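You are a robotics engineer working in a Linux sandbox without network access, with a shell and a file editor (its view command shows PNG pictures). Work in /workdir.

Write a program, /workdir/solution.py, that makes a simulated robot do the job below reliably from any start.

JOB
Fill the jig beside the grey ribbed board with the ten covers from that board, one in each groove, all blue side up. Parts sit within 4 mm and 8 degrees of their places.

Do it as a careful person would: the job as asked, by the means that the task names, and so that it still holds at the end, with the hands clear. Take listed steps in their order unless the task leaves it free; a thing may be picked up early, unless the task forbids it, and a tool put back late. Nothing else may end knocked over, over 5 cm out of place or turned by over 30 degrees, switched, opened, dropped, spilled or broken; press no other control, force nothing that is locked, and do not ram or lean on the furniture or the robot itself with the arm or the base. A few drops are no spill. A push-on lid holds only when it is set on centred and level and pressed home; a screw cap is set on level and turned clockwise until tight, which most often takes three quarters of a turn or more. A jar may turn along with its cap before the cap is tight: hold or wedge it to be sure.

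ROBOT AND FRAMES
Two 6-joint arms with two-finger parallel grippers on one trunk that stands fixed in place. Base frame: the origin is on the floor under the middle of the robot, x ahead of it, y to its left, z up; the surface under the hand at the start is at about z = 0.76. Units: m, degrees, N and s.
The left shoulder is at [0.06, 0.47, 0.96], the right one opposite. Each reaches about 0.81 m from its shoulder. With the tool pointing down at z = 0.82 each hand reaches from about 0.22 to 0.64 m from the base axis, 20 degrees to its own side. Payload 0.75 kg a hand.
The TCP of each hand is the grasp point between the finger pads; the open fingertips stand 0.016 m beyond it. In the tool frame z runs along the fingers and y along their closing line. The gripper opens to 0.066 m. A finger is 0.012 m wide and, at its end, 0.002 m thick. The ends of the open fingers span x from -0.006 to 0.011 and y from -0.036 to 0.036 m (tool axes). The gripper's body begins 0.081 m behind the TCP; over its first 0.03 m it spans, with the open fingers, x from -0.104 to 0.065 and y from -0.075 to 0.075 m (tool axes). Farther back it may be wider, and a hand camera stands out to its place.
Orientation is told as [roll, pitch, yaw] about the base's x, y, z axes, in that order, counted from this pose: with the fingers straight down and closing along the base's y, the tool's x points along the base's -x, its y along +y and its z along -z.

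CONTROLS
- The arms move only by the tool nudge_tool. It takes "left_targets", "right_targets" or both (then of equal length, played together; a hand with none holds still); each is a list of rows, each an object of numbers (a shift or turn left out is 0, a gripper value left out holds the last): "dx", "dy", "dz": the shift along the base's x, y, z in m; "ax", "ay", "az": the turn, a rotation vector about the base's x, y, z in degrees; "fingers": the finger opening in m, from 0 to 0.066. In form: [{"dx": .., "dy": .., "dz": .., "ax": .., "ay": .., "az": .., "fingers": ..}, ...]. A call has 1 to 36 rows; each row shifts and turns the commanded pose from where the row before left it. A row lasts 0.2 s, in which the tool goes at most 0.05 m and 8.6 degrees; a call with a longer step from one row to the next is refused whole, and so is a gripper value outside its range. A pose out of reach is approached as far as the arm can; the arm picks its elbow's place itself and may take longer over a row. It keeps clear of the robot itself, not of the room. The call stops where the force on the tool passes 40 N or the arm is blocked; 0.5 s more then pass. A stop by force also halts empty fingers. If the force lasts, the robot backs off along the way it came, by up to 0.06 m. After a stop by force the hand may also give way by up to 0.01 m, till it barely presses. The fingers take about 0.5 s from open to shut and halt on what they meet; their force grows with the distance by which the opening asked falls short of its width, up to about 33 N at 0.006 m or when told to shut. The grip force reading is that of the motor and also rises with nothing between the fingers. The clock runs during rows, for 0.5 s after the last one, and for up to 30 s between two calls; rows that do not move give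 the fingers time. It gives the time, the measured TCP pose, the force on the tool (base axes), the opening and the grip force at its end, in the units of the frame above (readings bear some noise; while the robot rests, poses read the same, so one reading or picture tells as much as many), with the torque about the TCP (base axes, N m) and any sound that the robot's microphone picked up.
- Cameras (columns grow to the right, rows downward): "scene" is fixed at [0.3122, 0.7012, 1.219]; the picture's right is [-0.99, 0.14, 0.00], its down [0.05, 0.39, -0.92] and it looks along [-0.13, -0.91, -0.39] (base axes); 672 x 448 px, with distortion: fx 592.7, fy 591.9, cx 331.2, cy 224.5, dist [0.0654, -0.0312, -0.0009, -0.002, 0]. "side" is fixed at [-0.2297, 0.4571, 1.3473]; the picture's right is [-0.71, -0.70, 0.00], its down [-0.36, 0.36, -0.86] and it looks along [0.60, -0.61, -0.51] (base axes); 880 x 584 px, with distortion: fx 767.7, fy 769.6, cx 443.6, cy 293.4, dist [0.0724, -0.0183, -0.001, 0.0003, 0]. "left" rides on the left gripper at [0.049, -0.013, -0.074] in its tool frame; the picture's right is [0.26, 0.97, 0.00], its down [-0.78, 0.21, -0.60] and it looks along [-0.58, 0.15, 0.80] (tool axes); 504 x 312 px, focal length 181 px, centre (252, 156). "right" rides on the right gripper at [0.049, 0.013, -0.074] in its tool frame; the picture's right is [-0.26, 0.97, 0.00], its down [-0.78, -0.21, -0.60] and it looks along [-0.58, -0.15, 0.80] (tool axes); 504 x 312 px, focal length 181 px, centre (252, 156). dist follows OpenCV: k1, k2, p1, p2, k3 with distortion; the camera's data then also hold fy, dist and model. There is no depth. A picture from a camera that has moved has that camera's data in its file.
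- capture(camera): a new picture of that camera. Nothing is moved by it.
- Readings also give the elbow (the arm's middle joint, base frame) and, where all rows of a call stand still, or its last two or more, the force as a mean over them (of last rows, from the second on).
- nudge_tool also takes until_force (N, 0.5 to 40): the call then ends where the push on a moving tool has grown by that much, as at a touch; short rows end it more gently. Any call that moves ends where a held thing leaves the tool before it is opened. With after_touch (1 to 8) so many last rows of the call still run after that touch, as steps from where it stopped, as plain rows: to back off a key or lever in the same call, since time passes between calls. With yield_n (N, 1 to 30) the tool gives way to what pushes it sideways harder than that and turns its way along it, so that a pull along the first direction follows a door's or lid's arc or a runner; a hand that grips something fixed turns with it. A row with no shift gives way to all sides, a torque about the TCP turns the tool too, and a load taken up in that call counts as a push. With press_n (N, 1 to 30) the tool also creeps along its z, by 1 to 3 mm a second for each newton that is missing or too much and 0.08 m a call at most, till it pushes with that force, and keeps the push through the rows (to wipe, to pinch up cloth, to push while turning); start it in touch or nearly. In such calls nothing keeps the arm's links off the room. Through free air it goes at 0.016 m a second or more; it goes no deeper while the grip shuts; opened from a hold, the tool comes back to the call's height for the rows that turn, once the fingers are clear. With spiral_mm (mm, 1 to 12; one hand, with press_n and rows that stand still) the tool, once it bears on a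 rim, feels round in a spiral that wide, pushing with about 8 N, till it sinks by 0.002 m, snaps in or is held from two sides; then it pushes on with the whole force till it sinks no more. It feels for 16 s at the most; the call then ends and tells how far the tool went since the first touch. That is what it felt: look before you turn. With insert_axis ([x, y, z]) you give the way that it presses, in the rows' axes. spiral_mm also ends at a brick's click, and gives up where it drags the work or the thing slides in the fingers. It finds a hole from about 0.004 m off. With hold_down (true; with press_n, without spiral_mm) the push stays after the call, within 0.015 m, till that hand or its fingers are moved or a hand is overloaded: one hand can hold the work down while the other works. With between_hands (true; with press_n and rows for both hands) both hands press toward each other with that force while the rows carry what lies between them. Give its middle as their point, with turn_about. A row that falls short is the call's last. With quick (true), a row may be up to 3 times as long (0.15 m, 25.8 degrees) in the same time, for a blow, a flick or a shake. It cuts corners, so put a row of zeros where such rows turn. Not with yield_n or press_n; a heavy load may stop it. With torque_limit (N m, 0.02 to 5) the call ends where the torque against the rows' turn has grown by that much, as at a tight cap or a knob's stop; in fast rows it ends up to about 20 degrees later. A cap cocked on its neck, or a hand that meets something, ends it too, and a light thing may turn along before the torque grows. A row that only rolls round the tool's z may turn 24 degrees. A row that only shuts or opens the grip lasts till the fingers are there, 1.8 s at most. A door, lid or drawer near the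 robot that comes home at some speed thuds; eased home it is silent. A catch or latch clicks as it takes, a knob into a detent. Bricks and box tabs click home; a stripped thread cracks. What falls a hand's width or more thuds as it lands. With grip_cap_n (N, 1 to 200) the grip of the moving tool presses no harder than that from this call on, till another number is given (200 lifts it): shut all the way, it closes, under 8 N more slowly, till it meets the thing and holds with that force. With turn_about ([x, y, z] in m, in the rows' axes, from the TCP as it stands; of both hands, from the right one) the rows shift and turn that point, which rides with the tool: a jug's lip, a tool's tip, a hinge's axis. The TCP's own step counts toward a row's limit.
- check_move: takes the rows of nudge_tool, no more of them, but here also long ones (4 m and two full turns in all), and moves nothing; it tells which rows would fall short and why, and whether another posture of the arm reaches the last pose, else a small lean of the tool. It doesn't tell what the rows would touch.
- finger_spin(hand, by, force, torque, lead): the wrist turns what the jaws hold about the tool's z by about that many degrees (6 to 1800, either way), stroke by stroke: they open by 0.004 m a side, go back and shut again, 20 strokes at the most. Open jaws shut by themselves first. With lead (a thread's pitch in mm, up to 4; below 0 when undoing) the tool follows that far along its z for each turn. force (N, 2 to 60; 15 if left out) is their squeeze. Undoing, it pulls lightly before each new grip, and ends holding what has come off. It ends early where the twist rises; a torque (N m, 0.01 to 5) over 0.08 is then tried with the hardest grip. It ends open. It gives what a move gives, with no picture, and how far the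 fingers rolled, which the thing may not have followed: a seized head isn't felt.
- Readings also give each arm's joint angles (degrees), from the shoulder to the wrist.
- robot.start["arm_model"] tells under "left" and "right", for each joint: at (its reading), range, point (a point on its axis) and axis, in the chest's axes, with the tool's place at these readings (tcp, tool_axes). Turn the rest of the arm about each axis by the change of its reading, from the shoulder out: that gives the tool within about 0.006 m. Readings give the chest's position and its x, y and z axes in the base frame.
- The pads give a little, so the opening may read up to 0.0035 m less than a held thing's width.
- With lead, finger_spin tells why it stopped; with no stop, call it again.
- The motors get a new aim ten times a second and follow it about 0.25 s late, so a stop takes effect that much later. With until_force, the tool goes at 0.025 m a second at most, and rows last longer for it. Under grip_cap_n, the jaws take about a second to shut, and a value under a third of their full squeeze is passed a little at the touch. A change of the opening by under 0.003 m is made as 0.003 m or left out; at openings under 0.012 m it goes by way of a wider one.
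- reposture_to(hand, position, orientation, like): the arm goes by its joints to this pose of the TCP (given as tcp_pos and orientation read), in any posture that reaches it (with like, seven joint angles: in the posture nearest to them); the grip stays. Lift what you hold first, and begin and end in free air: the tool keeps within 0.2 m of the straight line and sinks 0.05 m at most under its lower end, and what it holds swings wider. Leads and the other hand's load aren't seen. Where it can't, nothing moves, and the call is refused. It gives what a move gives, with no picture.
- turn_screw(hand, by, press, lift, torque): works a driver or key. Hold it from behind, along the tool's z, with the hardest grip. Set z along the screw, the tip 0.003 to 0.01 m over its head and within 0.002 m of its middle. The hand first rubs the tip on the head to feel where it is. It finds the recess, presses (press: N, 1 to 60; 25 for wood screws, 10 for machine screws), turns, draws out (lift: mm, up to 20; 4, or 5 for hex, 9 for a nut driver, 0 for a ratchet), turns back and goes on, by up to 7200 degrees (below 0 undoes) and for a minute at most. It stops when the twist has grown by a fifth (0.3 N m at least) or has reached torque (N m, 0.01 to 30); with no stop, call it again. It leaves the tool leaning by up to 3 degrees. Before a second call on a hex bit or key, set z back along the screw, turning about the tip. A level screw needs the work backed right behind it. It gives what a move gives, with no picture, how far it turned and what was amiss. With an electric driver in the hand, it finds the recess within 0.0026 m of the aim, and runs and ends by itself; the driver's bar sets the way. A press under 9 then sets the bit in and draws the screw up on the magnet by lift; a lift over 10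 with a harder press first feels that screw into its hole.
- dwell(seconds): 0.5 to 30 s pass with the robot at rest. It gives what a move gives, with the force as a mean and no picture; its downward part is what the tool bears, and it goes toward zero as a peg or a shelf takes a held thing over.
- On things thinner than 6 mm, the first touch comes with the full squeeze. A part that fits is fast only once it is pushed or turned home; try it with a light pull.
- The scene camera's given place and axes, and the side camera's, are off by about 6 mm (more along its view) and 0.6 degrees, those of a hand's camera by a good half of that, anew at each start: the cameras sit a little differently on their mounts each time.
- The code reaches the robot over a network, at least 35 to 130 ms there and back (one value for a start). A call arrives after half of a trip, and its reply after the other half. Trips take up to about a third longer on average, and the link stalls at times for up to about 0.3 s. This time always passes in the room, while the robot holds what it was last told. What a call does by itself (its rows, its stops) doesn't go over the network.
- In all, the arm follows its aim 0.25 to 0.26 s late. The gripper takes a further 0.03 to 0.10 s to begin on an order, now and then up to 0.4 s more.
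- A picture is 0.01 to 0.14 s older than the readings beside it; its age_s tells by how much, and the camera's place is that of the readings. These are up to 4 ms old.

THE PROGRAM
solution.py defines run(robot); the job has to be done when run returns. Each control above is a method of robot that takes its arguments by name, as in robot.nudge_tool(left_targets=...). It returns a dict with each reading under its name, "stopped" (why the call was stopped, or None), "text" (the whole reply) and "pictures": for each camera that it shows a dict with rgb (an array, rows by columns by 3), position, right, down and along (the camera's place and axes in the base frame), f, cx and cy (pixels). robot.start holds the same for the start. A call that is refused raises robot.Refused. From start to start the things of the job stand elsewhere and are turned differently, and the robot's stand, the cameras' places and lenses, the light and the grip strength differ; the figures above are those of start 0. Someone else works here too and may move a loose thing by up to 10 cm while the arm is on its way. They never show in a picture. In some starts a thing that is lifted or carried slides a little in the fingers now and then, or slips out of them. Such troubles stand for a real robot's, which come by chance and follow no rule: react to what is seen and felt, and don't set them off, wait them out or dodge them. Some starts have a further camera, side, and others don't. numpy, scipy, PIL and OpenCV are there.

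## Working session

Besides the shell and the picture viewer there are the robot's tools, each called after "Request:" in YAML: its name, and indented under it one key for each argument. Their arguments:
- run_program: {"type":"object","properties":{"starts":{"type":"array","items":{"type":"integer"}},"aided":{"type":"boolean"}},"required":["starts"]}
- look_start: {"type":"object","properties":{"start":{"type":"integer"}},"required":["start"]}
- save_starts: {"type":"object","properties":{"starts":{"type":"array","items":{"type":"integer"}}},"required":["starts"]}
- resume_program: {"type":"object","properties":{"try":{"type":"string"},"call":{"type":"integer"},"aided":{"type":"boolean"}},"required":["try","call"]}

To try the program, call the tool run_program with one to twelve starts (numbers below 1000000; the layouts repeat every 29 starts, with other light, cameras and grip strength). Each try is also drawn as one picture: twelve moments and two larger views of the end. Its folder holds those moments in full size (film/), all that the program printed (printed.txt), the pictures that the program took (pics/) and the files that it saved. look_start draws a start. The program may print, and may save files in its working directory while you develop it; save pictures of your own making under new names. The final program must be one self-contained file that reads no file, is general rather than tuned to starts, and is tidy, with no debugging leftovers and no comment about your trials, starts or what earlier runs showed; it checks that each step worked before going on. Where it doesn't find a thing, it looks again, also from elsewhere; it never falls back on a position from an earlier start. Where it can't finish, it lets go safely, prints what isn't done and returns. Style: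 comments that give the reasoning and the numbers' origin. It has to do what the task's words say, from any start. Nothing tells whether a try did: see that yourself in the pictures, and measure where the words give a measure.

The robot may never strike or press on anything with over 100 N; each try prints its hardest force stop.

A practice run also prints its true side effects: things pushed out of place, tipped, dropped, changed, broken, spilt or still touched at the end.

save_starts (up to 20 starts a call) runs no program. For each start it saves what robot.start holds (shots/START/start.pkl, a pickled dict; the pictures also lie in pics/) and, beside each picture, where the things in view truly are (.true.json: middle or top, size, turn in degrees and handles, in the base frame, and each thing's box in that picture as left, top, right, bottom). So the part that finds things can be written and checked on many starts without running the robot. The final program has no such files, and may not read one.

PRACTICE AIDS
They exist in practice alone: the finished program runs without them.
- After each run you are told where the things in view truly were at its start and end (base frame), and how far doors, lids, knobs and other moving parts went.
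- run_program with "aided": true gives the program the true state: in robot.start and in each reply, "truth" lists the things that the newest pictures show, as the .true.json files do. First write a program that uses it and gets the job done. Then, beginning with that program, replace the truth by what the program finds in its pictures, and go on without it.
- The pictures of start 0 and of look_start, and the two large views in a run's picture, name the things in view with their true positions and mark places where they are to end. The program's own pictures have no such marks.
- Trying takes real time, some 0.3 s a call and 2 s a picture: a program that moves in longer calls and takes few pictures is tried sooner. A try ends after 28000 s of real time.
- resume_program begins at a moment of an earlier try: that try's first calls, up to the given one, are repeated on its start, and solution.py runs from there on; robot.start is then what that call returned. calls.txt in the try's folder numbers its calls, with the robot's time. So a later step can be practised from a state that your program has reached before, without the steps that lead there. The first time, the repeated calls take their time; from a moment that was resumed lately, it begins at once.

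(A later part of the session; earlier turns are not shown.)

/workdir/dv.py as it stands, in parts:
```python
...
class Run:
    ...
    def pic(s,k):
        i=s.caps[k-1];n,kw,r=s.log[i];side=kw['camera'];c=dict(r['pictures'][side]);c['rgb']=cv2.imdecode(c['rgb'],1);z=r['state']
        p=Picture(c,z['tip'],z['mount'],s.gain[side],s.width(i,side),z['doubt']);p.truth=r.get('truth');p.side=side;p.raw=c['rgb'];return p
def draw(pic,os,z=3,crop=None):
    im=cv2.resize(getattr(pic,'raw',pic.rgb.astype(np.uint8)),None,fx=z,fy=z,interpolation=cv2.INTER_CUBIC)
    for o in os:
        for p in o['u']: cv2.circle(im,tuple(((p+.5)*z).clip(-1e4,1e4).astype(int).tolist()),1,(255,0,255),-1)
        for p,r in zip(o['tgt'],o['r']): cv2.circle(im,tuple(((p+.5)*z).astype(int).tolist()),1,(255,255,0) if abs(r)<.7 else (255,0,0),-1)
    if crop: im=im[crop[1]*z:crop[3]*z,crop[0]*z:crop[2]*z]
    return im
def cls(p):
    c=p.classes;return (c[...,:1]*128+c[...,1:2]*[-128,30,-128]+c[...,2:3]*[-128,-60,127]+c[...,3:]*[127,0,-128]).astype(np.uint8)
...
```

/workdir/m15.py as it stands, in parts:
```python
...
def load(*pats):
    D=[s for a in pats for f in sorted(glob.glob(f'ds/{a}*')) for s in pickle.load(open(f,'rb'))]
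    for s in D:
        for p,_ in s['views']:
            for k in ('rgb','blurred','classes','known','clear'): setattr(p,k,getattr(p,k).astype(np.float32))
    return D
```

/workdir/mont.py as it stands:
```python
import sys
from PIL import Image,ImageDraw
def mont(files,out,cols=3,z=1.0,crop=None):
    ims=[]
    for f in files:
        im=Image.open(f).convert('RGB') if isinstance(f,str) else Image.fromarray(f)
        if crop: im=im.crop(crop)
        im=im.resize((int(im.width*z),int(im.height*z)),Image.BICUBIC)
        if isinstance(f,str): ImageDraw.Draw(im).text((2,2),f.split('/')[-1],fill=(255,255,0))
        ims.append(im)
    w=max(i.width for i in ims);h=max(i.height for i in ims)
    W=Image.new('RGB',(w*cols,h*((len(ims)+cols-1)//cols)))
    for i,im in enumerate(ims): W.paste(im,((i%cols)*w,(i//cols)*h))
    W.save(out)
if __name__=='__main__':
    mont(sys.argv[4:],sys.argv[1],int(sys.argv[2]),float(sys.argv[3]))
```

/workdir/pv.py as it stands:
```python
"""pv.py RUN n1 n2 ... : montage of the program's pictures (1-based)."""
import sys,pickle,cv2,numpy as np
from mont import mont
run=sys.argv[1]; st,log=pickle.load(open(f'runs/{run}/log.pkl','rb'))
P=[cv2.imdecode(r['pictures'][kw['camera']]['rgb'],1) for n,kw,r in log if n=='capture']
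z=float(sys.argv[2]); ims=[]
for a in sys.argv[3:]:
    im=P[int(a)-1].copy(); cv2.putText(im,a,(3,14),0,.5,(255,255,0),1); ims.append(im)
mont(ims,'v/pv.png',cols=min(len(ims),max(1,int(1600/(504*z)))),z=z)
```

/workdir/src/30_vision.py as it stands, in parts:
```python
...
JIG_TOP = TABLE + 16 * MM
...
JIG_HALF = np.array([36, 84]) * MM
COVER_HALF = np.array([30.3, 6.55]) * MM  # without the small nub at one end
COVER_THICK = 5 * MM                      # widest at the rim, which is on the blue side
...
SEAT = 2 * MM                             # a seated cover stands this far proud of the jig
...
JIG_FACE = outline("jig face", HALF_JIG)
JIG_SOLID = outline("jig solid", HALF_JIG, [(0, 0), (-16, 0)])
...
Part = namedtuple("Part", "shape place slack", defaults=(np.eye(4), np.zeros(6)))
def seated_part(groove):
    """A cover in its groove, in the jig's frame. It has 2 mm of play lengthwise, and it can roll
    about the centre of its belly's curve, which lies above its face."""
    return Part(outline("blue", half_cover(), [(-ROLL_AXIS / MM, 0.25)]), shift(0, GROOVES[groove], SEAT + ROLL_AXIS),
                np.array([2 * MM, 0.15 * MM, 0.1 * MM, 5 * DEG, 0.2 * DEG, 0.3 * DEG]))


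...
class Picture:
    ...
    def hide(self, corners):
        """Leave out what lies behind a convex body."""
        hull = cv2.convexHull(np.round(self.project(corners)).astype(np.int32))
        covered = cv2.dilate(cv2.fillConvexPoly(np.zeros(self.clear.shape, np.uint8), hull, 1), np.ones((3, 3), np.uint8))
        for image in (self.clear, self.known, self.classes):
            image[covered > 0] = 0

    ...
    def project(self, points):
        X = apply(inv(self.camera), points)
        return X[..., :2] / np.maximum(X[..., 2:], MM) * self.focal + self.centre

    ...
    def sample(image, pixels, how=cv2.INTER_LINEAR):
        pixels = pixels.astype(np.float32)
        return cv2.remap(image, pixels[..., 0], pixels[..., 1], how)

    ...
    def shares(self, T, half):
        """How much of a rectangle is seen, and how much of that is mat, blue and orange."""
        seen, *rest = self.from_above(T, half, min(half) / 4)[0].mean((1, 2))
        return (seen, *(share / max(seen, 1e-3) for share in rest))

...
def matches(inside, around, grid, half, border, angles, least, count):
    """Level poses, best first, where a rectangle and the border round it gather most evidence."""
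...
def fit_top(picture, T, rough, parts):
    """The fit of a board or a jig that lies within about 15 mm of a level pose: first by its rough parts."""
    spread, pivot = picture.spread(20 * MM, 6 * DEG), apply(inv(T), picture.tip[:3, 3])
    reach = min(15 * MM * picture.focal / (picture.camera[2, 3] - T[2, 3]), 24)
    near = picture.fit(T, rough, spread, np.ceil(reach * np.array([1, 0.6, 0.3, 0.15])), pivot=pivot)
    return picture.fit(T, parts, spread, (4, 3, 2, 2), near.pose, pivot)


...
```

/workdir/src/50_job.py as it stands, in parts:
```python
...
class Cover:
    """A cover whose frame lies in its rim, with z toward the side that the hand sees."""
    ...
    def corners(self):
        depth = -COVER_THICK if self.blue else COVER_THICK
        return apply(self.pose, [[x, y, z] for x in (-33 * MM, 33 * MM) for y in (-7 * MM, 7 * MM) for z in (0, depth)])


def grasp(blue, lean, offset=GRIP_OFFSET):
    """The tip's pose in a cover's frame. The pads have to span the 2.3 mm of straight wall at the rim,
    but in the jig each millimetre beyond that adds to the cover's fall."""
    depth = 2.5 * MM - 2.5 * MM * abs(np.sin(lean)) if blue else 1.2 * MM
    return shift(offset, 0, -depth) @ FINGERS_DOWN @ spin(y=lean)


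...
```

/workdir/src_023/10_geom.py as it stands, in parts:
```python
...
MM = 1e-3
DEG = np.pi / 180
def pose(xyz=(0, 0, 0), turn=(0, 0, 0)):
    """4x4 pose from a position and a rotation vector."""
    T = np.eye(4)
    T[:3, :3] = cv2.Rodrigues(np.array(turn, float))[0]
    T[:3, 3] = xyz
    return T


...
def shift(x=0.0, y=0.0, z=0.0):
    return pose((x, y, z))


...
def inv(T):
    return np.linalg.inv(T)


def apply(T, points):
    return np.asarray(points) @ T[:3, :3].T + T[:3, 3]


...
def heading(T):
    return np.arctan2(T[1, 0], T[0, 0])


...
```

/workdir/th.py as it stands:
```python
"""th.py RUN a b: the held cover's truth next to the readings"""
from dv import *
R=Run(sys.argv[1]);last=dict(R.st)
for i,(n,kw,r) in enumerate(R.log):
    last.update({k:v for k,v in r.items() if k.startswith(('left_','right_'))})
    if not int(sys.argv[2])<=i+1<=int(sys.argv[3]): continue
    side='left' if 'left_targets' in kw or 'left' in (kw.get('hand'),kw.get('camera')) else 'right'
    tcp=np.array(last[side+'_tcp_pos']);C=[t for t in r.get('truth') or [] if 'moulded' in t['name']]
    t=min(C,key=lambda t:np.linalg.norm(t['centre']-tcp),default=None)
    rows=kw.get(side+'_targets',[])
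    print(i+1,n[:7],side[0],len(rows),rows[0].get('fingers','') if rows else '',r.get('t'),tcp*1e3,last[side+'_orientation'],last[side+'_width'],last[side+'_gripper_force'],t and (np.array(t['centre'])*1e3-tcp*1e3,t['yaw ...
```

```bash
cd /workdir && grep . runs/024_start42/printed.txt | grep -v -E "band|roll |level" | awk -F'[][]' '($2>=205) || /Setback/' | grep -v -E " 0\.[0-3][0-9]*$"| cut -c1-150 | head -120
```

```text
Setback: the left hand has lost its cover.
Setback: the left hand has lost its cover.
[205]    settle 1 [-0.8  3.6 -4.8]
[206]    settle 2 [ 0.8  3.4 -4.6]
[207]   shut 0.0 [ 0.5  1.4 -2.8]
[211]   picture 62 left
[211]   board [354.4 114.8 771. ] -76.8
[211]     cover True [341.7 117.7 768. ] -165 49 1.0
[211]   away [ 2.5 -9.2 -3.1 -0.1  0.   0.4]
[213]   picture 63 left
[213]   board [355.3 115.2 771. ] -76.8
[213]     cover True [342.6 118.3 768. ] -165 57 0.98
[213]   away [-1.8  1.  -0.6  0.3  0.2 -0.3]
[214]    settle 0 [-0.   2.9 -2.2]
[215]    settle 1 [-1.   2.5 -2.5]
[216]    settle 2 [-0.5  1.3 -2.4]
[217]   shut 0.0 [-0.   0.9 -0.9]
Setback: the fingers don't close on a cover.
[227]   picture 64 right
[227]   jig [ 318.4 -135.4  776. ] 82.2
[229]   picture 65 right
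[229]   jig [ 319.3 -135.4  776. ] 82.1
[231]   picture 66 right
[231]   jig [ 318.4 -137.4  776. ] 82.0
[231]  filled [0 0 0 1 1 1 1 1 1 1] askew [] rolls [ 0.   0.   0.  -5.8  3.6  1.4  3.   0.4 -2.6 -4. ]
[234]   picture 67 left
[234]   board [355.2 117.3 771. ] -78.7
[234]     cover True [341.6 124.9 768. ] -170 42 0.72
[234]     cover False [385.6 163.8 771. ] -80 58 1.0
[234]     cover False [326.2  65.9 771.3] -76 58 1.0
[234]     cover False [383.7 164.4 775.8] -80 58 1.0
[234]     cover False [325.2  68.1 776.3] -77 58 1.0
[234]  stock 3 7 []
[234] choose right True [341.6 124.9 768. ] -170 lean 30 effort 46
[238]   picture 68 right
[238]   board [355.7 111.6 771. ] -85.8
[238]     cover True [342.6 121.5 768.2] -176 55 0.95
[238]   away [-2.3  1.8 -5.3 -1.  -0.2  6.8]
[239]    settle 0 [-3.4 -0.2  0.2]
[240]    settle 1 [ 1.4 -0.6  0.5]
[241]   shut 0.0603 [ 0.3 -1.   0.3]
[243]   picture 69 right
[243]    held [ 1.5  1.1 -0.4  0.   3.3 -0.3] tip in cover [-0.4 -4.1  0.7] 44 0.81 [0.3 0.1 0.9 1.  2.2 0.3]
[243] fill right 2 0
[246]   picture 70 right
[246]    held [ 1.3  1.3 -0.6  0.   0.5 -0.5] tip in cover [-0.2 -4.3  0.9] 51 0.94 [0.4 0.1 0.8 1.  2.4 0.2]
[246]   jig [ 314.8 -138.3  776. ] 82.6
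[246]   miss [ 2.  -2.8 32.   0.  -3.  -0.8] fall 2.2
[247]    settle 0 [ 0.6 -1.6 -0.4]
[248]    settle 1 [-0.2 -1.   0.3]
[249]    settle 2 [ 0.8  0.2 -0.2]
[250]   picture 71 right
[250]    held [ 0.7  1.1  0.5  0.   0.5 -0.2] tip in cover [ 0.4 -4.  -0.1] 50 0.96 [0.5 0.1 0.8 1.  2.4 0.2]
[250]   jig [ 315.1 -139.   776. ] 82.6
[250]   miss [-0.2 -0.5  0.9 -0.3 -0.4  0.2] fall 3.3
[251]    settle 0 [ 0.6 -1.   0.3]
[252]    settle 1 [-0.5 -0.1  0.2]
[253]   picture 72 right
[253]    held [ 0.1  0.7  1.  -0.   0.2 -0. ] tip in cover [ 1.  -3.7 -0.6] 38 0.73 [0.7 0.1 1.  1.  2.9 0.3]
[253]   jig [ 314.7 -138.8  776. ] 82.6
[253]   miss [-0.6 -0.4 -0.2  0.3 -0.2  0.2] fall 3.7
[256]   picture 73 right
[256]   jig [ 315.1 -138.4  776. ] 82.7
[256] choose left False [391.7 154.  771. ] 93 lean 0 effort 106
[259]   picture 74 left
[259]   board [360.  108.7 771. ] -77.3
[259]     cover False [389.7 155.5 771.4] 102 58 1.0
[259]   away [ 3.6 -1.8 -1.1  0.   0.5 -8.3]
[261]   picture 75 left
[261]   board [360.1 109.3 771. ] -77.3
[261]     cover False [389.9 156.4 771.2] 102 57 0.98
[261]   away [-0.2 -1.4 -0.3 -0.1 -0.1  0. ]
[262]    settle 0 [-0.2 -0.8 -0.2]
[263]   shut 0.012 [-0.4 -0.8 -0.1]
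[265]   picture 76 left
[265]    held [ 0.2 -0.  -0.1 -0.  -0.5  0. ] tip in cover [ 9.2  0.  -1.1] 34 0.97 [0.2 0.2 0.8 1.  1.5 0.4]
[265] turn over left
Setback: the left hand has lost its cover.
[276]   picture 77 right
[276]   jig [ 318.4 -136.3  776. ] 82.2
[278]   picture 78 right
[278]   jig [ 319.5 -135.8  776. ] 82.1
[280]   picture 79 right
[280]   jig [ 318.4 -137.7  776. ] 82.0
[280]  filled [0 0 1 1 1 1 1 1 1 1] askew [] rolls [ 0.   0.  -4.6 -3.5  3.9  2.   3.3  1.7 -1.5 -3.8]
[283]   picture 80 left
[283]   board [355.4 116.6 771. ] -78.7
[283]     cover True [291.7  66.4 768. ] -147 58 1.0
[283]     cover False [327.3  64.3 771.3] -79 58 1.0
[283]     cover False [326.5  66.5 776.4] -79 57 0.98
[283]  stock 2 8 []
[283] choose right True [291.7  66.4 768. ] -147 lean 5 effort 15
[287]   picture 81 right
[287]   board [354.3 112.4 771. ] -84.9
[287]     cover True [284.5  70.6 768. ] -150 45 0.92
[287]   away [ 4.  -6.8 -3.4 -0.4 -0.2  3. ]
[288]    settle 0 [ 1.6 -2.2 -3.7]
[289]    settle 1 [ 0.4 -3.  -3.4]
[290]    settle 2 [ 1.6 -1.6 -3.2]
[291]   shut 0.0047 [ 1.7 -0.7 -4.5]
[295]   picture 82 right
[295]   board [354.3 113.4 771. ] -84.9
[295]     cover True [284.9  68.1 767.9] -164 57 0.98
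[295]   away [ 0.5  1.5  0.2  0.2 -0.1 14.1]
[297]   picture 83 right
[297]   board [354.3 113.  771. ] -84.9
[297]     cover True [284.7  67.6 768. ] -164 46 0.96
[297]   away [-0.3 -0.2 -0.4 -0.1  0.2  0.2]
[298]    settle 0 [ 0.5 -1.1 -4.1]
[299]    settle 1 [ 1.  -2.5 -4.1]
[300]    settle 2 [ 1.9 -3.  -4.3]
[301]   shut 0.0 [ 1.7 -2.  -2.1]
Setback: the fingers don't close on a cover.
[311]   picture 84 right
[311]   jig [ 318.4 -135.4  776. ] 82.3
[313]   picture 85 right
[313]   jig [ 319.6 -135.6  776. ] 82.1
[315]   picture 86 right
[315]   jig [ 318.2 -137.8  776. ] 82.0
[315]  filled [0 0 1 1 1 1 1 1 1 1] askew [] rolls [ 0.   0.  -4.7 -3.7  4.2  1.9  2.4  0.4 -3.2 -4.4]
```

```bash
cd /workdir && python3 pv.py 024_start42 1.5 62 81 82 83; python3 th.py 024_start42 286 302 | cut -c1-190
```

```text
286 nudge_t r 20  720.2 [279.7  58.1 803.1] [-0.8, 5.3, -147.1] 0.019 0.0 (array([  7.3,   8.9, -33.1]), 31.0, 15) 
287 capture r 0  None [279.7  58.1 803.1] [-0.8, 5.3, -147.1] 0.019 0.0 (array([  7.3,   8.9, -33.1]), 31.0, 15) 
288 nudge_t r 13 0.024 724.1 [275.5  67.5 785.2] [-1.5, 5.7, -150.1] 0.0238 0.0 (array([ 11.5,  -0.5, -15.2]), 31.0, 15) 
289 nudge_t r 13 0.024 727.3 [274.1  67.3 785. ] [-1.7, 5.7, -149.9] 0.024 0.2 (array([ 12.9,  -0.3, -15. ]), 31.0, 15) 
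290 nudge_t r 13 0.024 730.5 [275.8  66.8 784.7] [-1.6, 5.8, -150.1] 0.024 0.1 (array([ 11.2,   0.2, -14.7]), 31.0, 15) 
291 nudge_t r 3 0.0 731.9 [276.3  66.1 786.1] [-1.7, 5.7, -150.5] 0.0047 27.6 (array([ 10.7,   0.9, -15.1]), 29.0, 55) 
292 nudge_t r 3 0.024 733.8 [276.5  65.8 786.5] [-1.6, 5.7, -150.4] 0.0245 0.1 (array([ 10.5,  -0.8, -20.5]), 17.0, 0) 
293 nudge_t r 4  735.2 [275.5  62.6 805.5] [-1.0, 5.3, -150.4] 0.0245 0.0 (array([ 11.5,   2.4, -39.5]), 17.0, 0) 
294 nudge_t r 15 0.024 738.9 [275.9  65.4 806.5] [-1.1, 5.3, -150.3] 0.0245 0.1 (array([ 11.1,  -0.4, -40.5]), 17.0, 0) 
295 capture r 0  None [275.9  65.4 806.5] [-1.1, 5.3, -150.3] 0.0245 0.1 (array([ 11.1,  -0.4, -40.5]), 17.0, 0) 
296 nudge_t r 18 0.019 743.6 [274.6  64.4 805.7] [-0.9, 4.7, -164.3] 0.0195 0.0 (array([ 12.4,   0.6, -39.7]), 17.0, 0) 
297 capture r 0  None [274.6  64.4 805.7] [-0.9, 4.7, -164.3] 0.0195 0.0 (array([ 12.4,   0.6, -39.7]), 17.0, 0) 
298 nudge_t r 13 0.019 747.4 [274.6  65.5 784.1] [-1.3, 5.0, -164.4] 0.0195 0.1 (array([ 12.4,  -0.5, -18.1]), 17.0, 0) 
299 nudge_t r 13 0.019 750.6 [274.6  66.8 784.1] [-1.6, 5.3, -164.7] 0.0195 0.0 (array([ 12.4,  -1.8, -18.1]), 17.0, 0) 
300 nudge_t r 13 0.019 753.8 [275.3  67.6 784.4] [-1.5, 5.3, -164.5] 0.0195 0.4 (array([ 11.7,  -2.6, -18.4]), 17.0, 0) 
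301 nudge_t r 3 0.0 755.3 [275.6  66.7 783.4] [-1.2, 5.2, -164.5] 0.0 21.5 (array([ 11.4,  -1.7, -17.4]), 17.0, 0) 
302 nudge_t r 3 0.019 757.1 [275.7  66.8 783.6] [-1.2, 5.2, -164.5] 0.019 0.1 (array([ 11.3,  -1.8, -17.6]), 17.0, 0) 
```

View /workdir/v/pv.png

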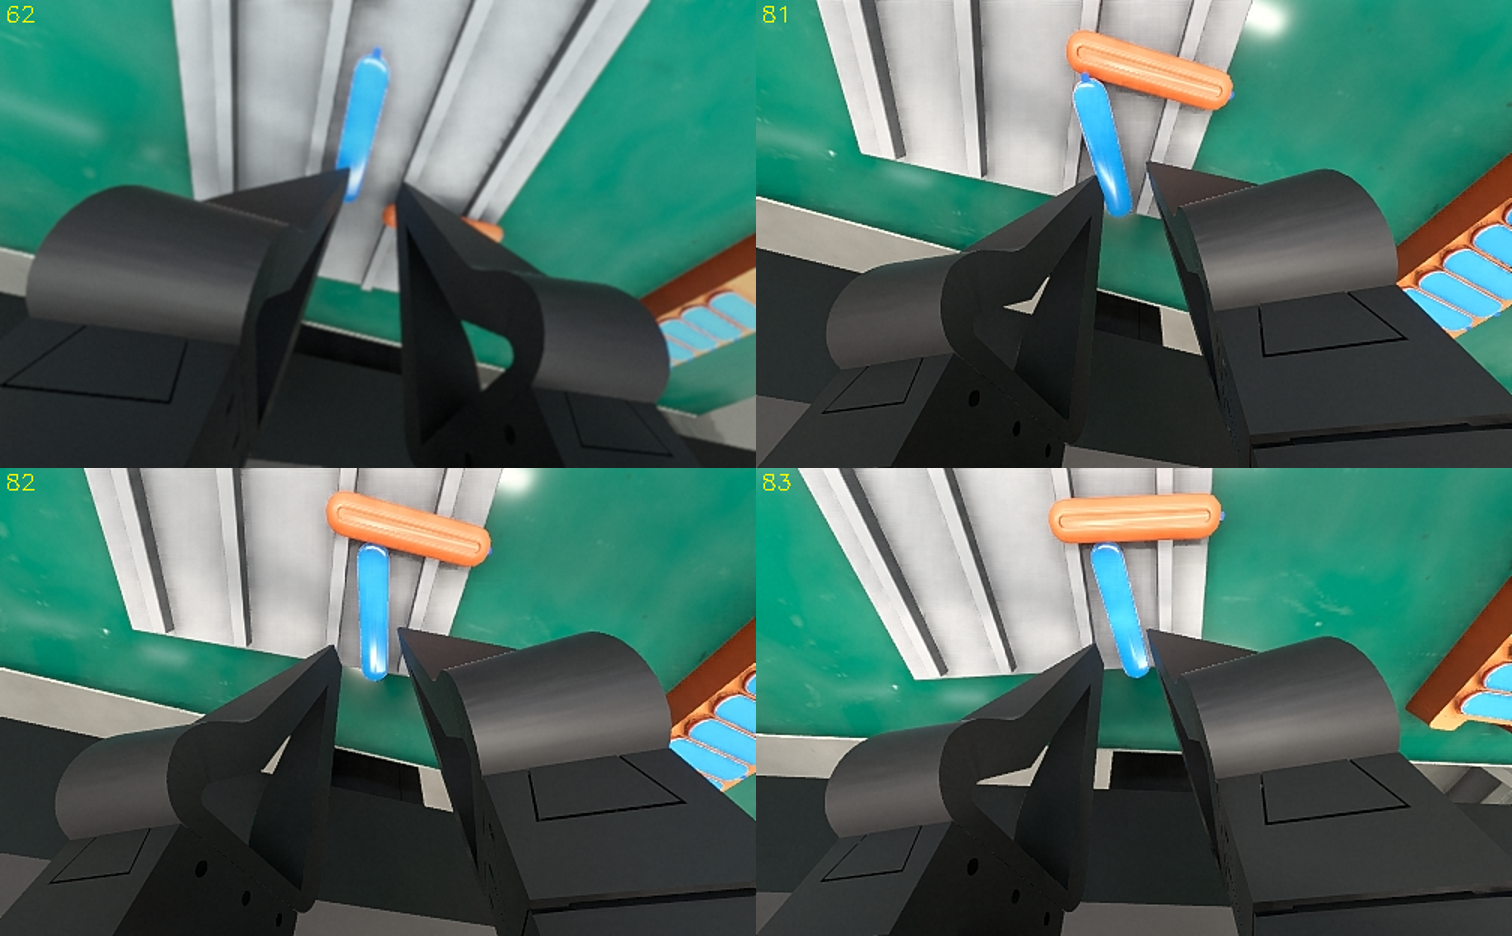

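```bash
cd /workdir && grep . runs/024_start27/printed.txt | grep -v -E "band|roll " | grep -B6 "Setback" | cut -c1-150;  grep . runs/024_start2/printed.txt | grep -v -E "band|roll " | grep -B16 "Setback" | cut -c1-150
```

```text
[38]   shut 0.0119 [-0.5 -0.2  0.5]
[40]   picture 13 right
[40]    held [ 0.4  0.2  0.1 -0.1  0.9 -0.1] tip in cover [ 9.  -0.2 -2.5] 25 0.74 [0.4 0.2 0.9 1.  2.6 0.5]
[40] fill right 1 0
[42]   picture 14 right
[42]    held [-0.4  0.3  0.3 -0.   0.2 -0.2] tip in cover [ 9.8 -0.3 -2.7] 22 0.63 [0.5 0.2 0.8 1.  2.7 0.5]
Setback: the jig isn't where it was.
--
[63]     cover True [508.4  40.9 765. ] 84 0 0.0
[63]     cover True [ 391.9 -188.6  765.1] -91 22 0.38
[63]  stock 9 1 [(True, array([276., -90., 766.]))]
[63] choose right True [275.5 -90.5 766.1] -89 lean 0 effort 6
[66]   picture 21 right
[66]     cover True [275.4 -90.8 765. ] -89 0 0.0
Setback: a cover isn't where it was.
--
[109]   shut 0.0119 [-0.3 -0.2  0.4]
[111]   picture 35 right
[111]    held [ 0.9  0.3  0.2 -0.1  0.9 -0. ] tip in cover [ 8.3 -0.3 -2.1] 26 0.76 [0.7 0.2 0.9 1.  2.9 0.5]
[111] fill right 2 0
[113]   picture 36 right
[113]    held [-0.2 -0.3 -0.8  0.2 -1.2  0.4] tip in cover [ 9.3  0.2 -1.4] 16 0.47 [0.8 0.2 0.9 1.  2.9 0.5]
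Setback: the jig isn't where it was.
--
[164]   shut 0.0119 [-1.5  0.4  0.1]
[166]   picture 52 right
[166]    held [ 0.3  0.1  0.3 -0.1 -0.1 -0.3] tip in cover [10.1 -0.1 -2.6] 28 0.82 [0.6 0.2 0.8 1.  2.8 0.5]
[166] fill right 3 0
[168]   picture 53 right
[168]    held [ 0.6  0.4  0.9 -0.2  2.2 -0.3] tip in cover [10.  -0.4 -2.7] 19 0.58 [0.6 0.2 1.  1.  2.8 0.5]
Setback: the jig isn't where it was.
--
[225]   shut 0.0119 [-1.1 -0.7 -0.7]
[227]   picture 71 right
[227]    held [-0.6  0.3 -0.2  0.  -0.9 -0.4] tip in cover [10.9 -0.2 -1.2] 33 0.92 [0.9 0.2 1.  1.  2.6 0.4]
[227] fill right 4 0
[229]   picture 72 right
[229]    held [ 0.2  0.2 -0.4  0.  -0.6 -0.1] tip in cover [10.  -0.1 -0.9] 13 0.38 [0.9 0.2 0.9 1.  2.9 0.5]
Setback: the jig isn't where it was.
--
[281]   shut 0.0119 [-0.7  1.2  0.8]
[283]   picture 90 right
[283]    held [ 0.4  0.1  0.2  0.   0.9 -0. ] tip in cover [ 8.8 -0.1 -2.4] 16 0.47 [0.9 0.2 1.  1.  2.8 0.5]
[283] fill right 5 0
[285]   picture 91 right
[285]    held [ 0.3 -0.8  0.4  0.1 -0.3  0.5] tip in cover [ 8.8  0.8 -2.7] 15 0.45 [0.9 0.2 1.  1.  3.  0.5]
Setback: the jig isn't where it was.
[62]    held [-0.6 -0.1  0.3  0.   0.   0.2] tip in cover [ 9.   0.  -4.2] 34 1.0 [0.2 0.2 0.7 1.  1.7 0.4]
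[62]    level 197 0.89 turn [ 0.3 -1.9] rise 3.7 tilt [1.6 0.9] lift 3.9 doubt [0.9 0.4]
[62]   jig [ 379.8 -119.5  776. ] 62.8
[62]   miss [ 2.1 -2.7 29.4 -1.5 -2.8 -0.4] fall 5.4
[63]    settle 0 [ 1.9 -0.7 -0.5]
[64]    settle 1 [ 0.7 -0.1 -0.7]
[65]    settle 2 [-0.1  1.6 -0.6]
[66]    settle 3 [ 0.2 -0.4 -0.7]
[67]   picture 18 right
[67]    held [-0.8  0.   0.5 -0.   0.5  0.1] tip in cover [ 9.2 -0.  -4.3] 34 1.0 [0.2 0.2 0.7 1.  1.7 0.4]
[67]    level 189 0.87 turn [-0. -0.] rise 0.6 tilt [1.6 0.9] lift 4.5 doubt [0.6 0.3]
[67]   jig [ 379.  -119.4  776. ] 62.9
[67]   miss [ 0.6 -0.4  1.4 -0.1 -0.6 -0.3] fall 5.4
[68]    settle 0 [ 0.9 -0.2 -1.3]
[69]    settle 1 [-0.5 -0.2 -1.3]
[70]    settle 2 [ 1.3 -0.5 -1.2]
Setback: something is in the way over a groove.
```

```bash
cd /workdir && python3 pv.py 024_start27 1.5 14 36 72 91; python3 th.py 024_start2 60 71 | cut -c1-190;  grep . runs/024_start2/printed.txt | grep -v -E "band|roll " | grep -B26 "Setback" | head -12| cut -c1-150
```

```text
60 capture r 0  None [365.4   4.4 805.9] [2.4, 3.2, -89.9] 0.0118 33.5 (array([  0.6,   8.6, -13.9]), -90.0, 5) 
61 nudge_t r 22  141.5 [ 435.2 -161.3  819.8] [3.1, 6.8, -117.5] 0.0118 32.7 (array([  7.8,   7.3, -12.8]), -119.0, 6) 
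62 capture r 0  None [ 435.2 -161.3  819.8] [3.1, 6.8, -117.5] 0.0118 32.7 (array([  7.8,   7.3, -12.8]), -119.0, 6) 
63 nudge_t r 12  144.9 [ 432.9 -159.5  791.7] [1.6, 4.0, -117.2] 0.0118 33.0 (array([  7.1,   7.5, -12.7]), -119.0, 4) 
64 nudge_t r 13  148.1 [ 432.8 -160.8  791.7] [1.5, 4.0, -117.3] 0.0118 33.1 (array([  7.2,   6.8, -12.7]), -119.0, 4) 
65 nudge_t r 13  151.3 [ 434.  -162.2  791.6] [1.5, 4.1, -117.4] 0.0118 33.1 (array([  7. ,   7.2, -12.6]), -119.0, 4) 
66 nudge_t r 13  154.5 [ 432.3 -161.1  791.7] [1.6, 4.2, -117.4] 0.0118 32.4 (array([  6.7,   7.1, -12.7]), -119.0, 4) 
67 capture r 0  None [ 432.3 -161.1  791.7] [1.6, 4.2, -117.4] 0.0118 32.4 (array([  6.7,   7.1, -12.7]), -119.0, 4) 
68 nudge_t r 13  158.1 [ 431.9 -160.6  791.7] [1.6, 3.8, -117.1] 0.0118 32.9 (array([  7.1,   7.6, -12.7]), -119.0, 4) 
69 nudge_t r 13  161.4 [ 431.3 -161.9  791.7] [1.6, 3.7, -117.2] 0.0118 32.9 (array([  6.7,   6.9, -12.7]), -119.0, 4) 
70 nudge_t r 13  164.6 [ 431.8 -160.1  791.7] [1.6, 3.7, -117.2] 0.0118 33.2 (array([  7.2,   7.1, -12.7]), -119.0, 4) 
71 dwell r 0  165.7 [ 431.8 -160.1  791.7] [1.6, 3.7, -117.2] 0.0118 32.7 (array([  7.2,   7.1, -12.7]), -119.0, 4) 
[56]    level 225 0.81 turn [-0.  -0.1] rise -0.1 tilt [1.4 2.8] lift 0.2 doubt [0.3 0.2]
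[56]   board [328.6  60.  771. ] 81.8
[56]     cover True [367.   17.6 776. ] -90 48 0.96
[56]   away [-5.5 -0.3  1.8  0.3 -0.  -1.5]
[57]    settle 0 [0.6 0.1 0.5]
[58]   shut 0.0118 [0.4 0.1 1.7]
[60]   picture 16 right
[60]    held [-0.4 -0.1 -0.3  0.1 -1.5  0.3] tip in cover [ 8.7  0.  -3.8] 29 0.85 [0.2 0.2 0.7 1.  1.8 0.4]
[60] fill right 0 1
[62]   picture 17 right
[62]    held [-0.6 -0.1  0.3  0.   0.   0.2] tip in cover [ 9.   0.  -4.2] 34 1.0 [0.2 0.2 0.7 1.  1.7 0.4]
[62]    level 197 0.89 turn [ 0.3 -1.9] rise 3.7 tilt [1.6 0.9] lift 3.9 doubt [0.9 0.4]
```

View /workdir/v/pv.png

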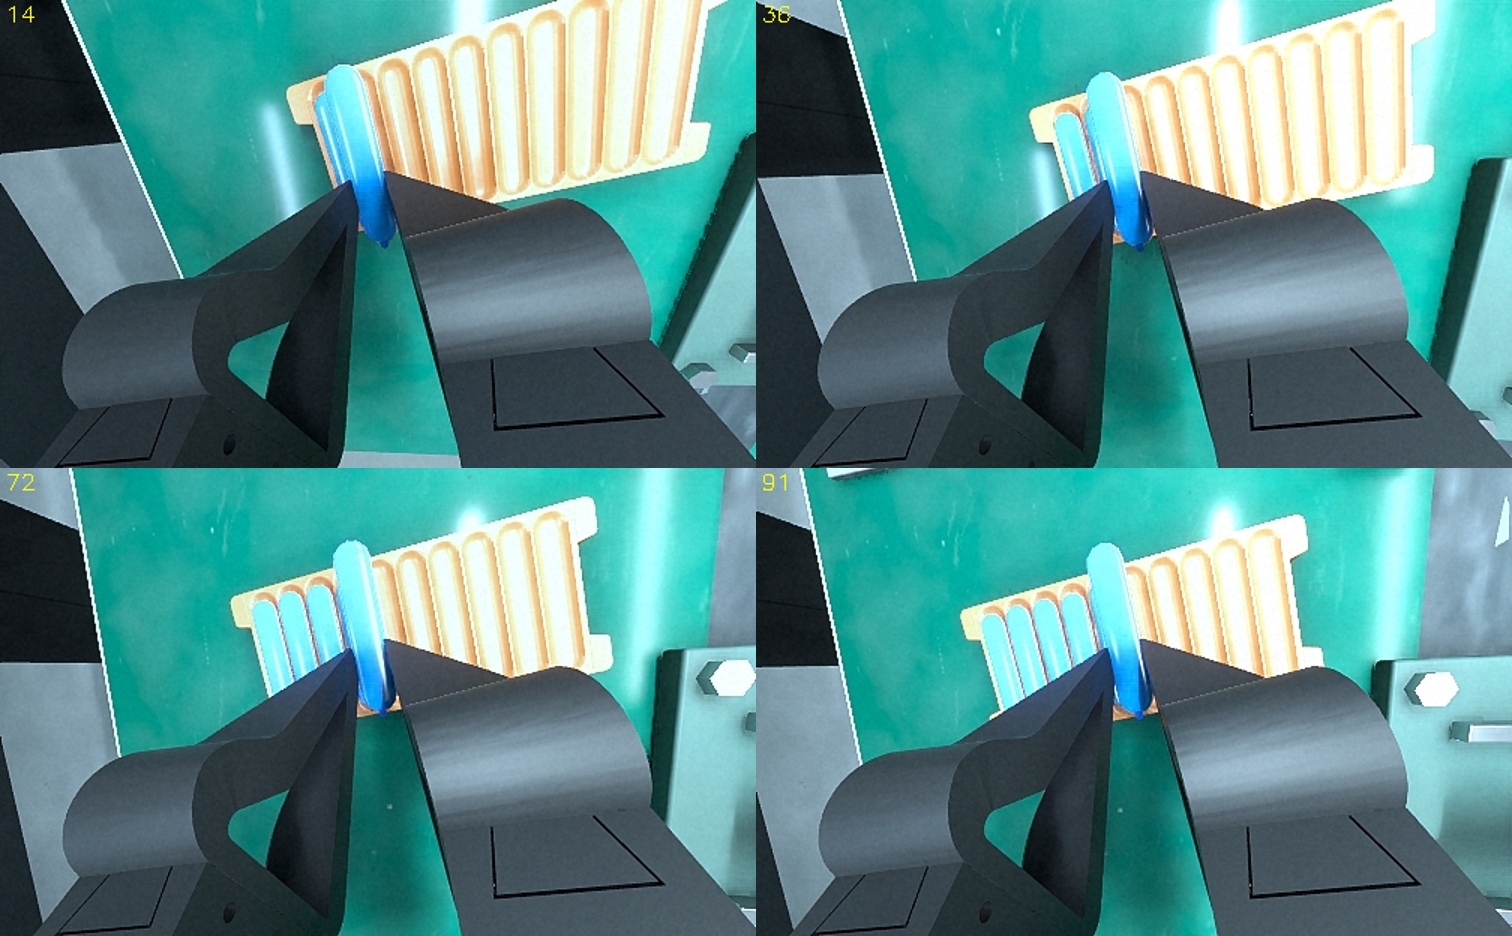

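```bash
cd /workdir && cat > m17.py <<'E'
from dv import *
R=Run('024_start27');ims=[]
print(R.gain)
for k,n in ((14,1),(36,2),(53,3),(72,4),(91,5)):
    p=R.pic(k)
    J=pose((.4415,-.092,JIG_TOP),(0,0,-81*DEG))
    p.hide(apply(p.tip,Cover(inv(grasp(True,0)),True).corners()))
    f=fit_top(p,J,[Part(JIG_SOLID)],[Part(JIG_FACE)]+[seated_part(g) for g in range(n)])
    print(k,f.count,f.share,f.pose[:3,3]/MM,np.round(p.shares(f.pose,JIG_HALF-[2*MM,9*MM]),2),[(q.count,round(q.share,2)) for q in f.parts])
    if k in (36,72): ims+= [draw(p,[p.debug],2,(130,0,504,190)),cv2.resize(cls(p),None,fx=2,fy=2,interpolation=0)[:380,260:]]
mont(ims,'v/a.png',cols=2,z=1)
E
python3 m17.py
```

```text
{'left': array([1.03, 1.01, 1.  ], dtype=float32), 'right': array([1.33, 1.07, 1.  ], dtype=float32)}
14 116 0.9586776859504132 [444.2  -91.67 777.  ] [0.71 0.02 0.   0.47] [(np.int64(102), np.float64(0.95)), (np.int64(14), np.float64(1.0))]
36 112 0.8057553956834532 [445.27 -91.18 776.89] [0.7  0.   0.04 0.35] [(np.int64(89), np.float64(0.79)), (np.int64(23), np.float64(0.88)), (np.int64(0), np.float64(0.0))]
53 188 0.9170731707317074 [445.38 -91.33 777.34] [0.7  0.01 0.09 0.38] [(np.int64(105), np.float64(0.91)), (np.int64(36), np.float64(0.9)), (np.int64(34), np.float64(0.92)), (np.int64(13), np.float64(1.0))]
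72 191 0.9502487562189055 [447.2  -90.88 777.52] [0.63 0.03 0.15 0.33] [(np.int64(106), np.float64(0.95)), (np.int64(36), np.float64(0.92)), (np.int64(33), np.float64(0.94)), (np.int64(16), np.float64(1.0)), (np.int64(0), np.float64(0.0))]
91 222 0.9327731092436975 [446.79 -91.06 776.86] [0.58 0.02 0.23 0.25] [(np.int64(102), np.float64(0.94)), (np.int64(39), np.float64(0.95)), (np.int64(35), np.float64(0.92)), (np.int64(31), np.float64(0.91)), (np.int64(15), np.float64(0.88)), (np.int64(0), np.float64(0.0))]
```

View /workdir/v/a.png

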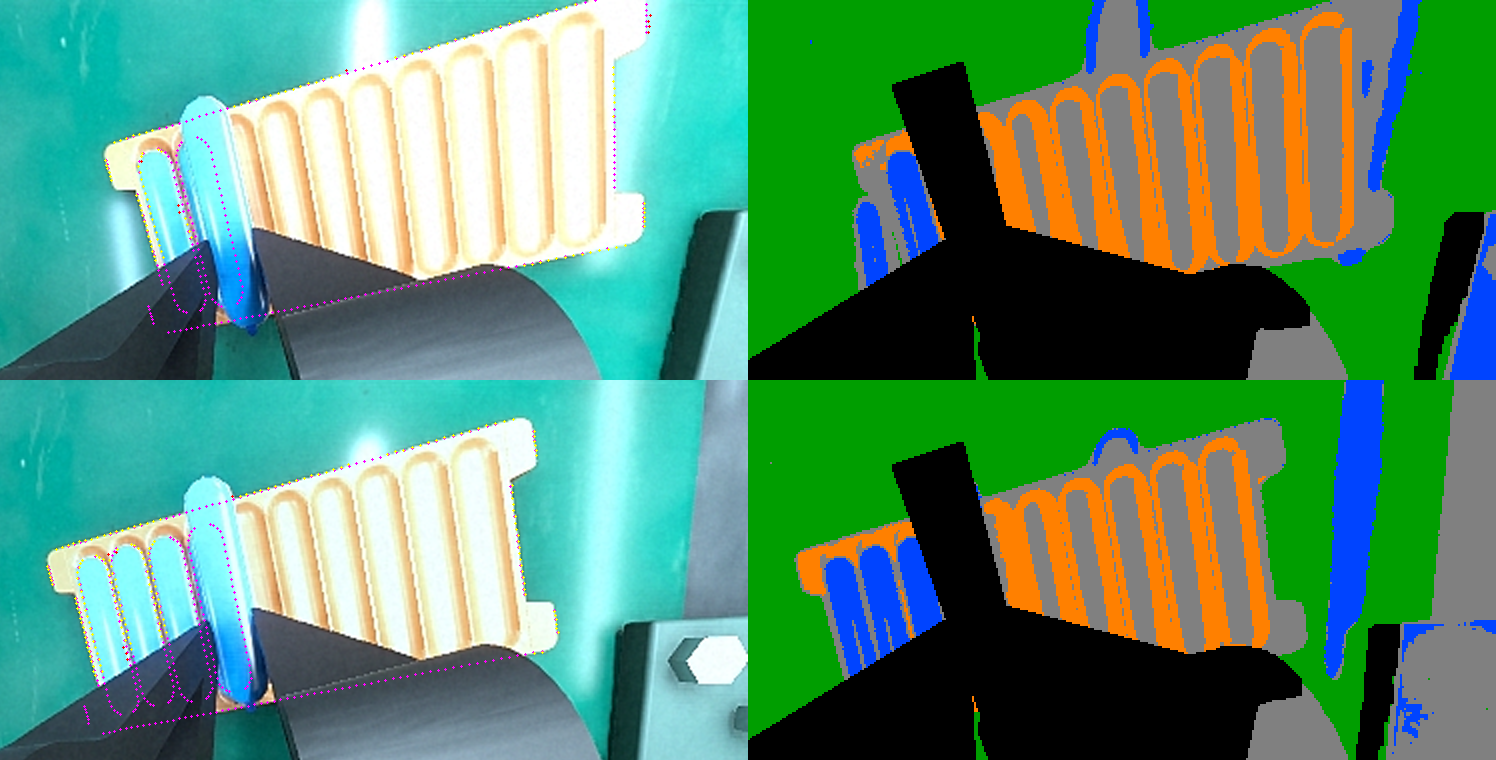

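```bash
cd /workdir && cat > m18.py <<'E'
from m15 import *
def seams(picture, T, grid):
    """how much darker in blue than close by, and whether blue"""
    pixels = picture.project(apply(T, grid))
    blue = picture.sample(picture.rgb[..., 2].copy(), pixels)
    known, _, is_blue, _ = np.moveaxis(picture.sample(picture.classes, pixels), -1, 0)
    disc = cv2.getStructuringElement(cv2.MORPH_ELLIPSE, (K, K))
    dip = 1 - blue / np.maximum(cv2.morphologyEx(blue, cv2.MORPH_CLOSE, disc), 1)
    face = cv2.morphologyEx(is_blue, cv2.MORPH_CLOSE, disc)
    known = cv2.erode(known, np.ones((3,3)))
    return known * np.minimum(dip / CAP, 1), known * (1 - face), known
K=9;CAP=.15;step=.6*MM
def detect(views,show=None,W=(1,3,1),inset=1.0,border=2.):
    x, y = np.meshgrid(*[np.arange(-h, h, step) for h in JIG_HALF + 20 * MM])
    grid = np.dstack([x, y, 0 * x])
    dip, other, seen = np.sum([seams(p, J @ shift(z=SEAT + COVER_THICK), grid) for p, J in views], 0)
    dip, other = dip / np.maximum(seen, 1), other / np.maximum(seen, 1)
    inside = (-W[1] * dip - W[2] * other - (seen<.5)*.5).astype(np.float32); around = (W[0] * dip).astype(np.float32)
    if show is not None: show.append(cv2.cvtColor((np.clip(dip+.3*other,0,1)*255).astype(np.uint8).T.copy(),cv2.COLOR_GRAY2RGB))
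    half=COVER_HALF - [3*MM+inset*MM,inset*MM]
    F=matches(inside, around, grid, half, border * MM, np.arange(-90, 90, 2.5) * DEG, -5, 1)
    T=F[0];u=np.abs(apply(inv(T),grid)[...,:2]);b=(u<half).all(-1);r=(u<half+border*MM).all(-1)&~b
    return T,inside[b].mean()+around[r].mean(),dip[b].mean(),dip[r].mean(),other[b].mean()
if __name__=='__main__':
    D=load('024','023');ims=[]
    for s in D:
        C=s['covers'];C=C[(C[:,2]>1.5)]
        if s['filled'].sum()<3: continue
        pos=(C[:,2]>4).any()
        T,*sc=detect(s['views'],ims if pos else None)
        print(s['name'],s['pic'],s['filled'].sum(),'found',(T[:2,3]/MM).round(1),round(heading(T)/DEG),np.round(sc,2),'true',C.round(0).tolist())
    mont(ims,'v/a.png',cols=4,z=1)
E
time python3 m18.py
```

```text
024_start12 24 4 found [ 2.2 20.2] 0 [0.17 0.1  0.56 0.11] true []
024_start12 76 9 found [  4. -23.] 2 [0.27 0.09 0.56 0.02] true [[-5.0, -24.0, 5.0, 4.0, 0.0]]
024_start2 86 9 found [-2.6 50.8] 0 [0.2  0.13 0.61 0.02] true [[-9.0, -30.0, 5.0, -9.0, 0.0]]
024_start2 91 9 found [-5.6 50.2] 7 [0.31 0.03 0.43 0.02] true [[-2.0, 51.0, 5.0, 11.0, 0.0]]
024_start2 96 9 found [ 7. 43.] -2 [0.21 0.03 0.28 0.  ] true [[9.0, 44.0, 5.0, -1.0, 0.0]]
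024_start2 101 9 found [-2.6 -6.2] -5 [0.38 0.03 0.49 0.02] true [[2.0, -7.0, 5.0, -5.0, 0.0]]
024_start2 106 9 found [ 1.6 25. ] 12 [0.27 0.03 0.35 0.  ] true [[3.0, 26.0, 5.0, 15.0, 0.0]]
024_start2 111 9 found [-2.6 50.8] 0 [0.2  0.13 0.61 0.02] true [[1.0, 28.0, 5.0, 0.0, 0.0]]
024_start2 116 9 found [-11.   14.2] 25 [0.26 0.03 0.36 0.01] true [[-9.0, 16.0, 5.0, 25.0, 0.0]]
024_start2 121 9 found [1.6 9.4] 60 [0.32 0.04 0.44 0.  ] true [[4.0, 12.0, 5.0, 59.0, 0.0]]
024_start2 126 9 found [-2.6  7.6] 0 [0.18 0.14 0.61 0.02] true [[-4.0, -14.0, 5.0, 1.0, 0.0]]
024_start27 55 3 found [ -3.2 -50. ] 0 [0.11 0.13 0.52 0.02] true []
024_start27 74 4 found [ -2. -20.] 0 [0.11 0.11 0.58 0.13] true []
024_start27 94 5 found [ 0.4 -6.2] 0 [0.14 0.1  0.51 0.06] true []
024_start27 135 8 found [-2.6 22.6] 0 [0.15 0.13 0.56 0.02] true [[9.0, -32.0, 5.0, 5.0, 0.0]]
024_start27 140 8 found [-5.6 21.4] -5 [0.23 0.05 0.38 0.01] true [[-4.0, 21.0, 5.0, -4.0, 0.0]]
024_start27 145 8 found [ 0.4 -6.8] 0 [0.14 0.13 0.54 0.02] true [[8.0, -42.0, 5.0, 14.0, 0.0]]
024_start27 150 8 found [ 1.  -6.2] 0 [0.1  0.13 0.52 0.02] true [[10.0, 15.0, 5.0, -10.0, 0.0]]
024_start27 155 8 found [ 0.4 -6.2] 0 [0.15 0.13 0.54 0.01] true [[-5.0, -24.0, 5.0, -12.0, 0.0]]
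024_start27 160 8 found [ -2.6 -35.6] 0 [0.21 0.13 0.62 0.02] true [[-3.0, -53.0, 5.0, 2.0, 0.0]]
024_start42 39 6 found [ 0.4 -8.6] 0 [0.18 0.09 0.55 0.1 ] true []
024_start42 57 7 found [  3.4 -22.4] 0 [0.16 0.11 0.55 0.06] true []
024_start42 64 7 found [  3.4 -22.4] 0 [0.18 0.11 0.55 0.05] true []
024_start42 77 8 found [  4.  -36.8] 0 [0.16 0.1  0.53 0.07] true []
024_start42 84 8 found [ 3.4 20.8] 0 [0.16 0.15 0.63 0.01] true []
024_start42 90 8 found [  3.4 -36.8] 0 [0.16 0.1  0.52 0.06] true []
023_start1 33 6 found [  4.  -50.6] -2 [0.26 0.12 0.65 0.02] true []
023_start1 40 6 found [  4.  -50.6] -2 [0.25 0.13 0.66 0.02] true []
023_start1 45 6 found [  4.  -50.6] -2 [0.24 0.14 0.67 0.02] true [[-7.0, 68.0, 4.0, 28.0, 8.0]]
023_start1 52 6 found [  4.  -50.6] -2 [0.23 0.13 0.65 0.02] true []
023_start1 62 7 found [  4.  -50.6] 0 [0.26 0.13 0.68 0.02] true []
023_start1 104 10 found [  4.  -50.6] -2 [0.28 0.12 0.68 0.02] true []
023_start11 23 3 found [  4.6 -49.4] -2 [0.18 0.05 0.42 0.1 ] true []
023_start11 28 3 found [  4.6 -49.4] -2 [0.19 0.05 0.43 0.1 ] true []
023_start11 34 3 found [  4.6 -49.4] -2 [0.18 0.05 0.43 0.1 ] true []
023_start11 43 4 found [  4.  -49.4] -2 [0.18 0.05 0.42 0.1 ] true []
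023_start11 50 4 found [  4.  -49.4] -2 [0.19 0.05 0.43 0.1 ] true []
023_start11 56 4 found [  4.  -49.4] -2 [0.18 0.05 0.41 0.1 ] true []
023_start11 129 10 found [ 4. -8.] 0 [0.18 0.14 0.62 0.02] true []
023_start14 26 5 found [ -5.  -64.4] 0 [0.11 0.07 0.4  0.08] true []
023_start14 33 5 found [ -3.2 -49.4] 0 [0.12 0.17 0.64 0.02] true []
023_start14 44 6 found [ -3.2 -49.4] 0 [0.12 0.17 0.65 0.02] true []
023_start14 52 7 found [ -3.2 -49.4] 0 [0.11 0.17 0.63 0.02] true []
023_start14 64 8 found [ -3.2 -49.4] 0 [0.12 0.17 0.64 0.02] true []
023_start14 80 9 found [-2.6 36.4] 0 [0.15 0.16 0.64 0.01] true []
023_start14 91 10 found [-3.2 50.8] 0 [0.17 0.15 0.63 0.02] true []
023_start16 28 3 found [  6.4 -50. ] -2 [0.22 0.04 0.42 0.07] true []
023_start16 34 4 found [  1.6 -49.4] -2 [0.21 0.04 0.42 0.09] true []
023_start16 61 6 found [  5.8 -50.6] 0 [0.16 0.13 0.57 0.01] true [[-7.0, 26.0, 3.0, 33.0, 0.0]]
023_start16 68 6 found [  6.4 -50.6] 0 [0.17 0.13 0.58 0.02] true []
023_start16 75 6 found [  6.4 -50.6] 0 [0.18 0.13 0.59 0.02] true []
023_start16 84 6 found [  1. -50.] 0 [0.24 0.13 0.64 0.02] true []
023_start16 100 7 found [-0.8 51.4] 0 [0.26 0.04 0.37 0.  ] true []
023_start16 109 8 found [  5.8 -50.6] 0 [0.25 0.12 0.63 0.02] true []
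023_start16 117 8 found [  5.8 -50.6] 0 [0.24 0.12 0.63 0.02] true []
023_start16 134 9 found [  5.2 -50.6] 0 [0.24 0.12 0.64 0.02] true []
023_start16 149 9 found [  4.6 -50.6] 0 [0.23 0.13 0.66 0.03] true []
023_start16 158 10 found [  4.  -50.6] 0 [0.27 0.13 0.67 0.02] true []
023_start3 62 5 found [  7. -17.] 10 [0.15 0.02 0.29 0.07] true [[9.0, -17.0, 2.0, 10.0, 16.0]]
023_start3 70 5 found [2.8 6.4] 0 [0.11 0.11 0.51 0.08] true []
023_start3 81 6 found [2.8 6.4] 0 [0.19 0.14 0.64 0.02] true []
023_start3 88 6 found [ 2.8 -8. ] 0 [0.15 0.1  0.51 0.06] true []
023_start3 133 10 found [  3.4 -50.6] 0 [0.24 0.15 0.69 0.01] true []
023_start5 41 6 found [ -2.6 -50. ] 0 [0.17 0.12 0.54 0.02] true []
023_start5 78 9 found [-2.  36.4] 0 [0.17 0.14 0.62 0.01] true []
023_start5 94 10 found [-2.6 36.4] 0 [0.15 0.14 0.58 0.02] true []
023_start5 100 10 found [-2.  36.4] 0 [0.2  0.13 0.61 0.01] true []
023_start5 103 10 found [-2.6 36.4] 0 [0.18 0.13 0.6  0.02] true []
real	0m39.793s
user	0m35.485s
sys	0m3.000s
```

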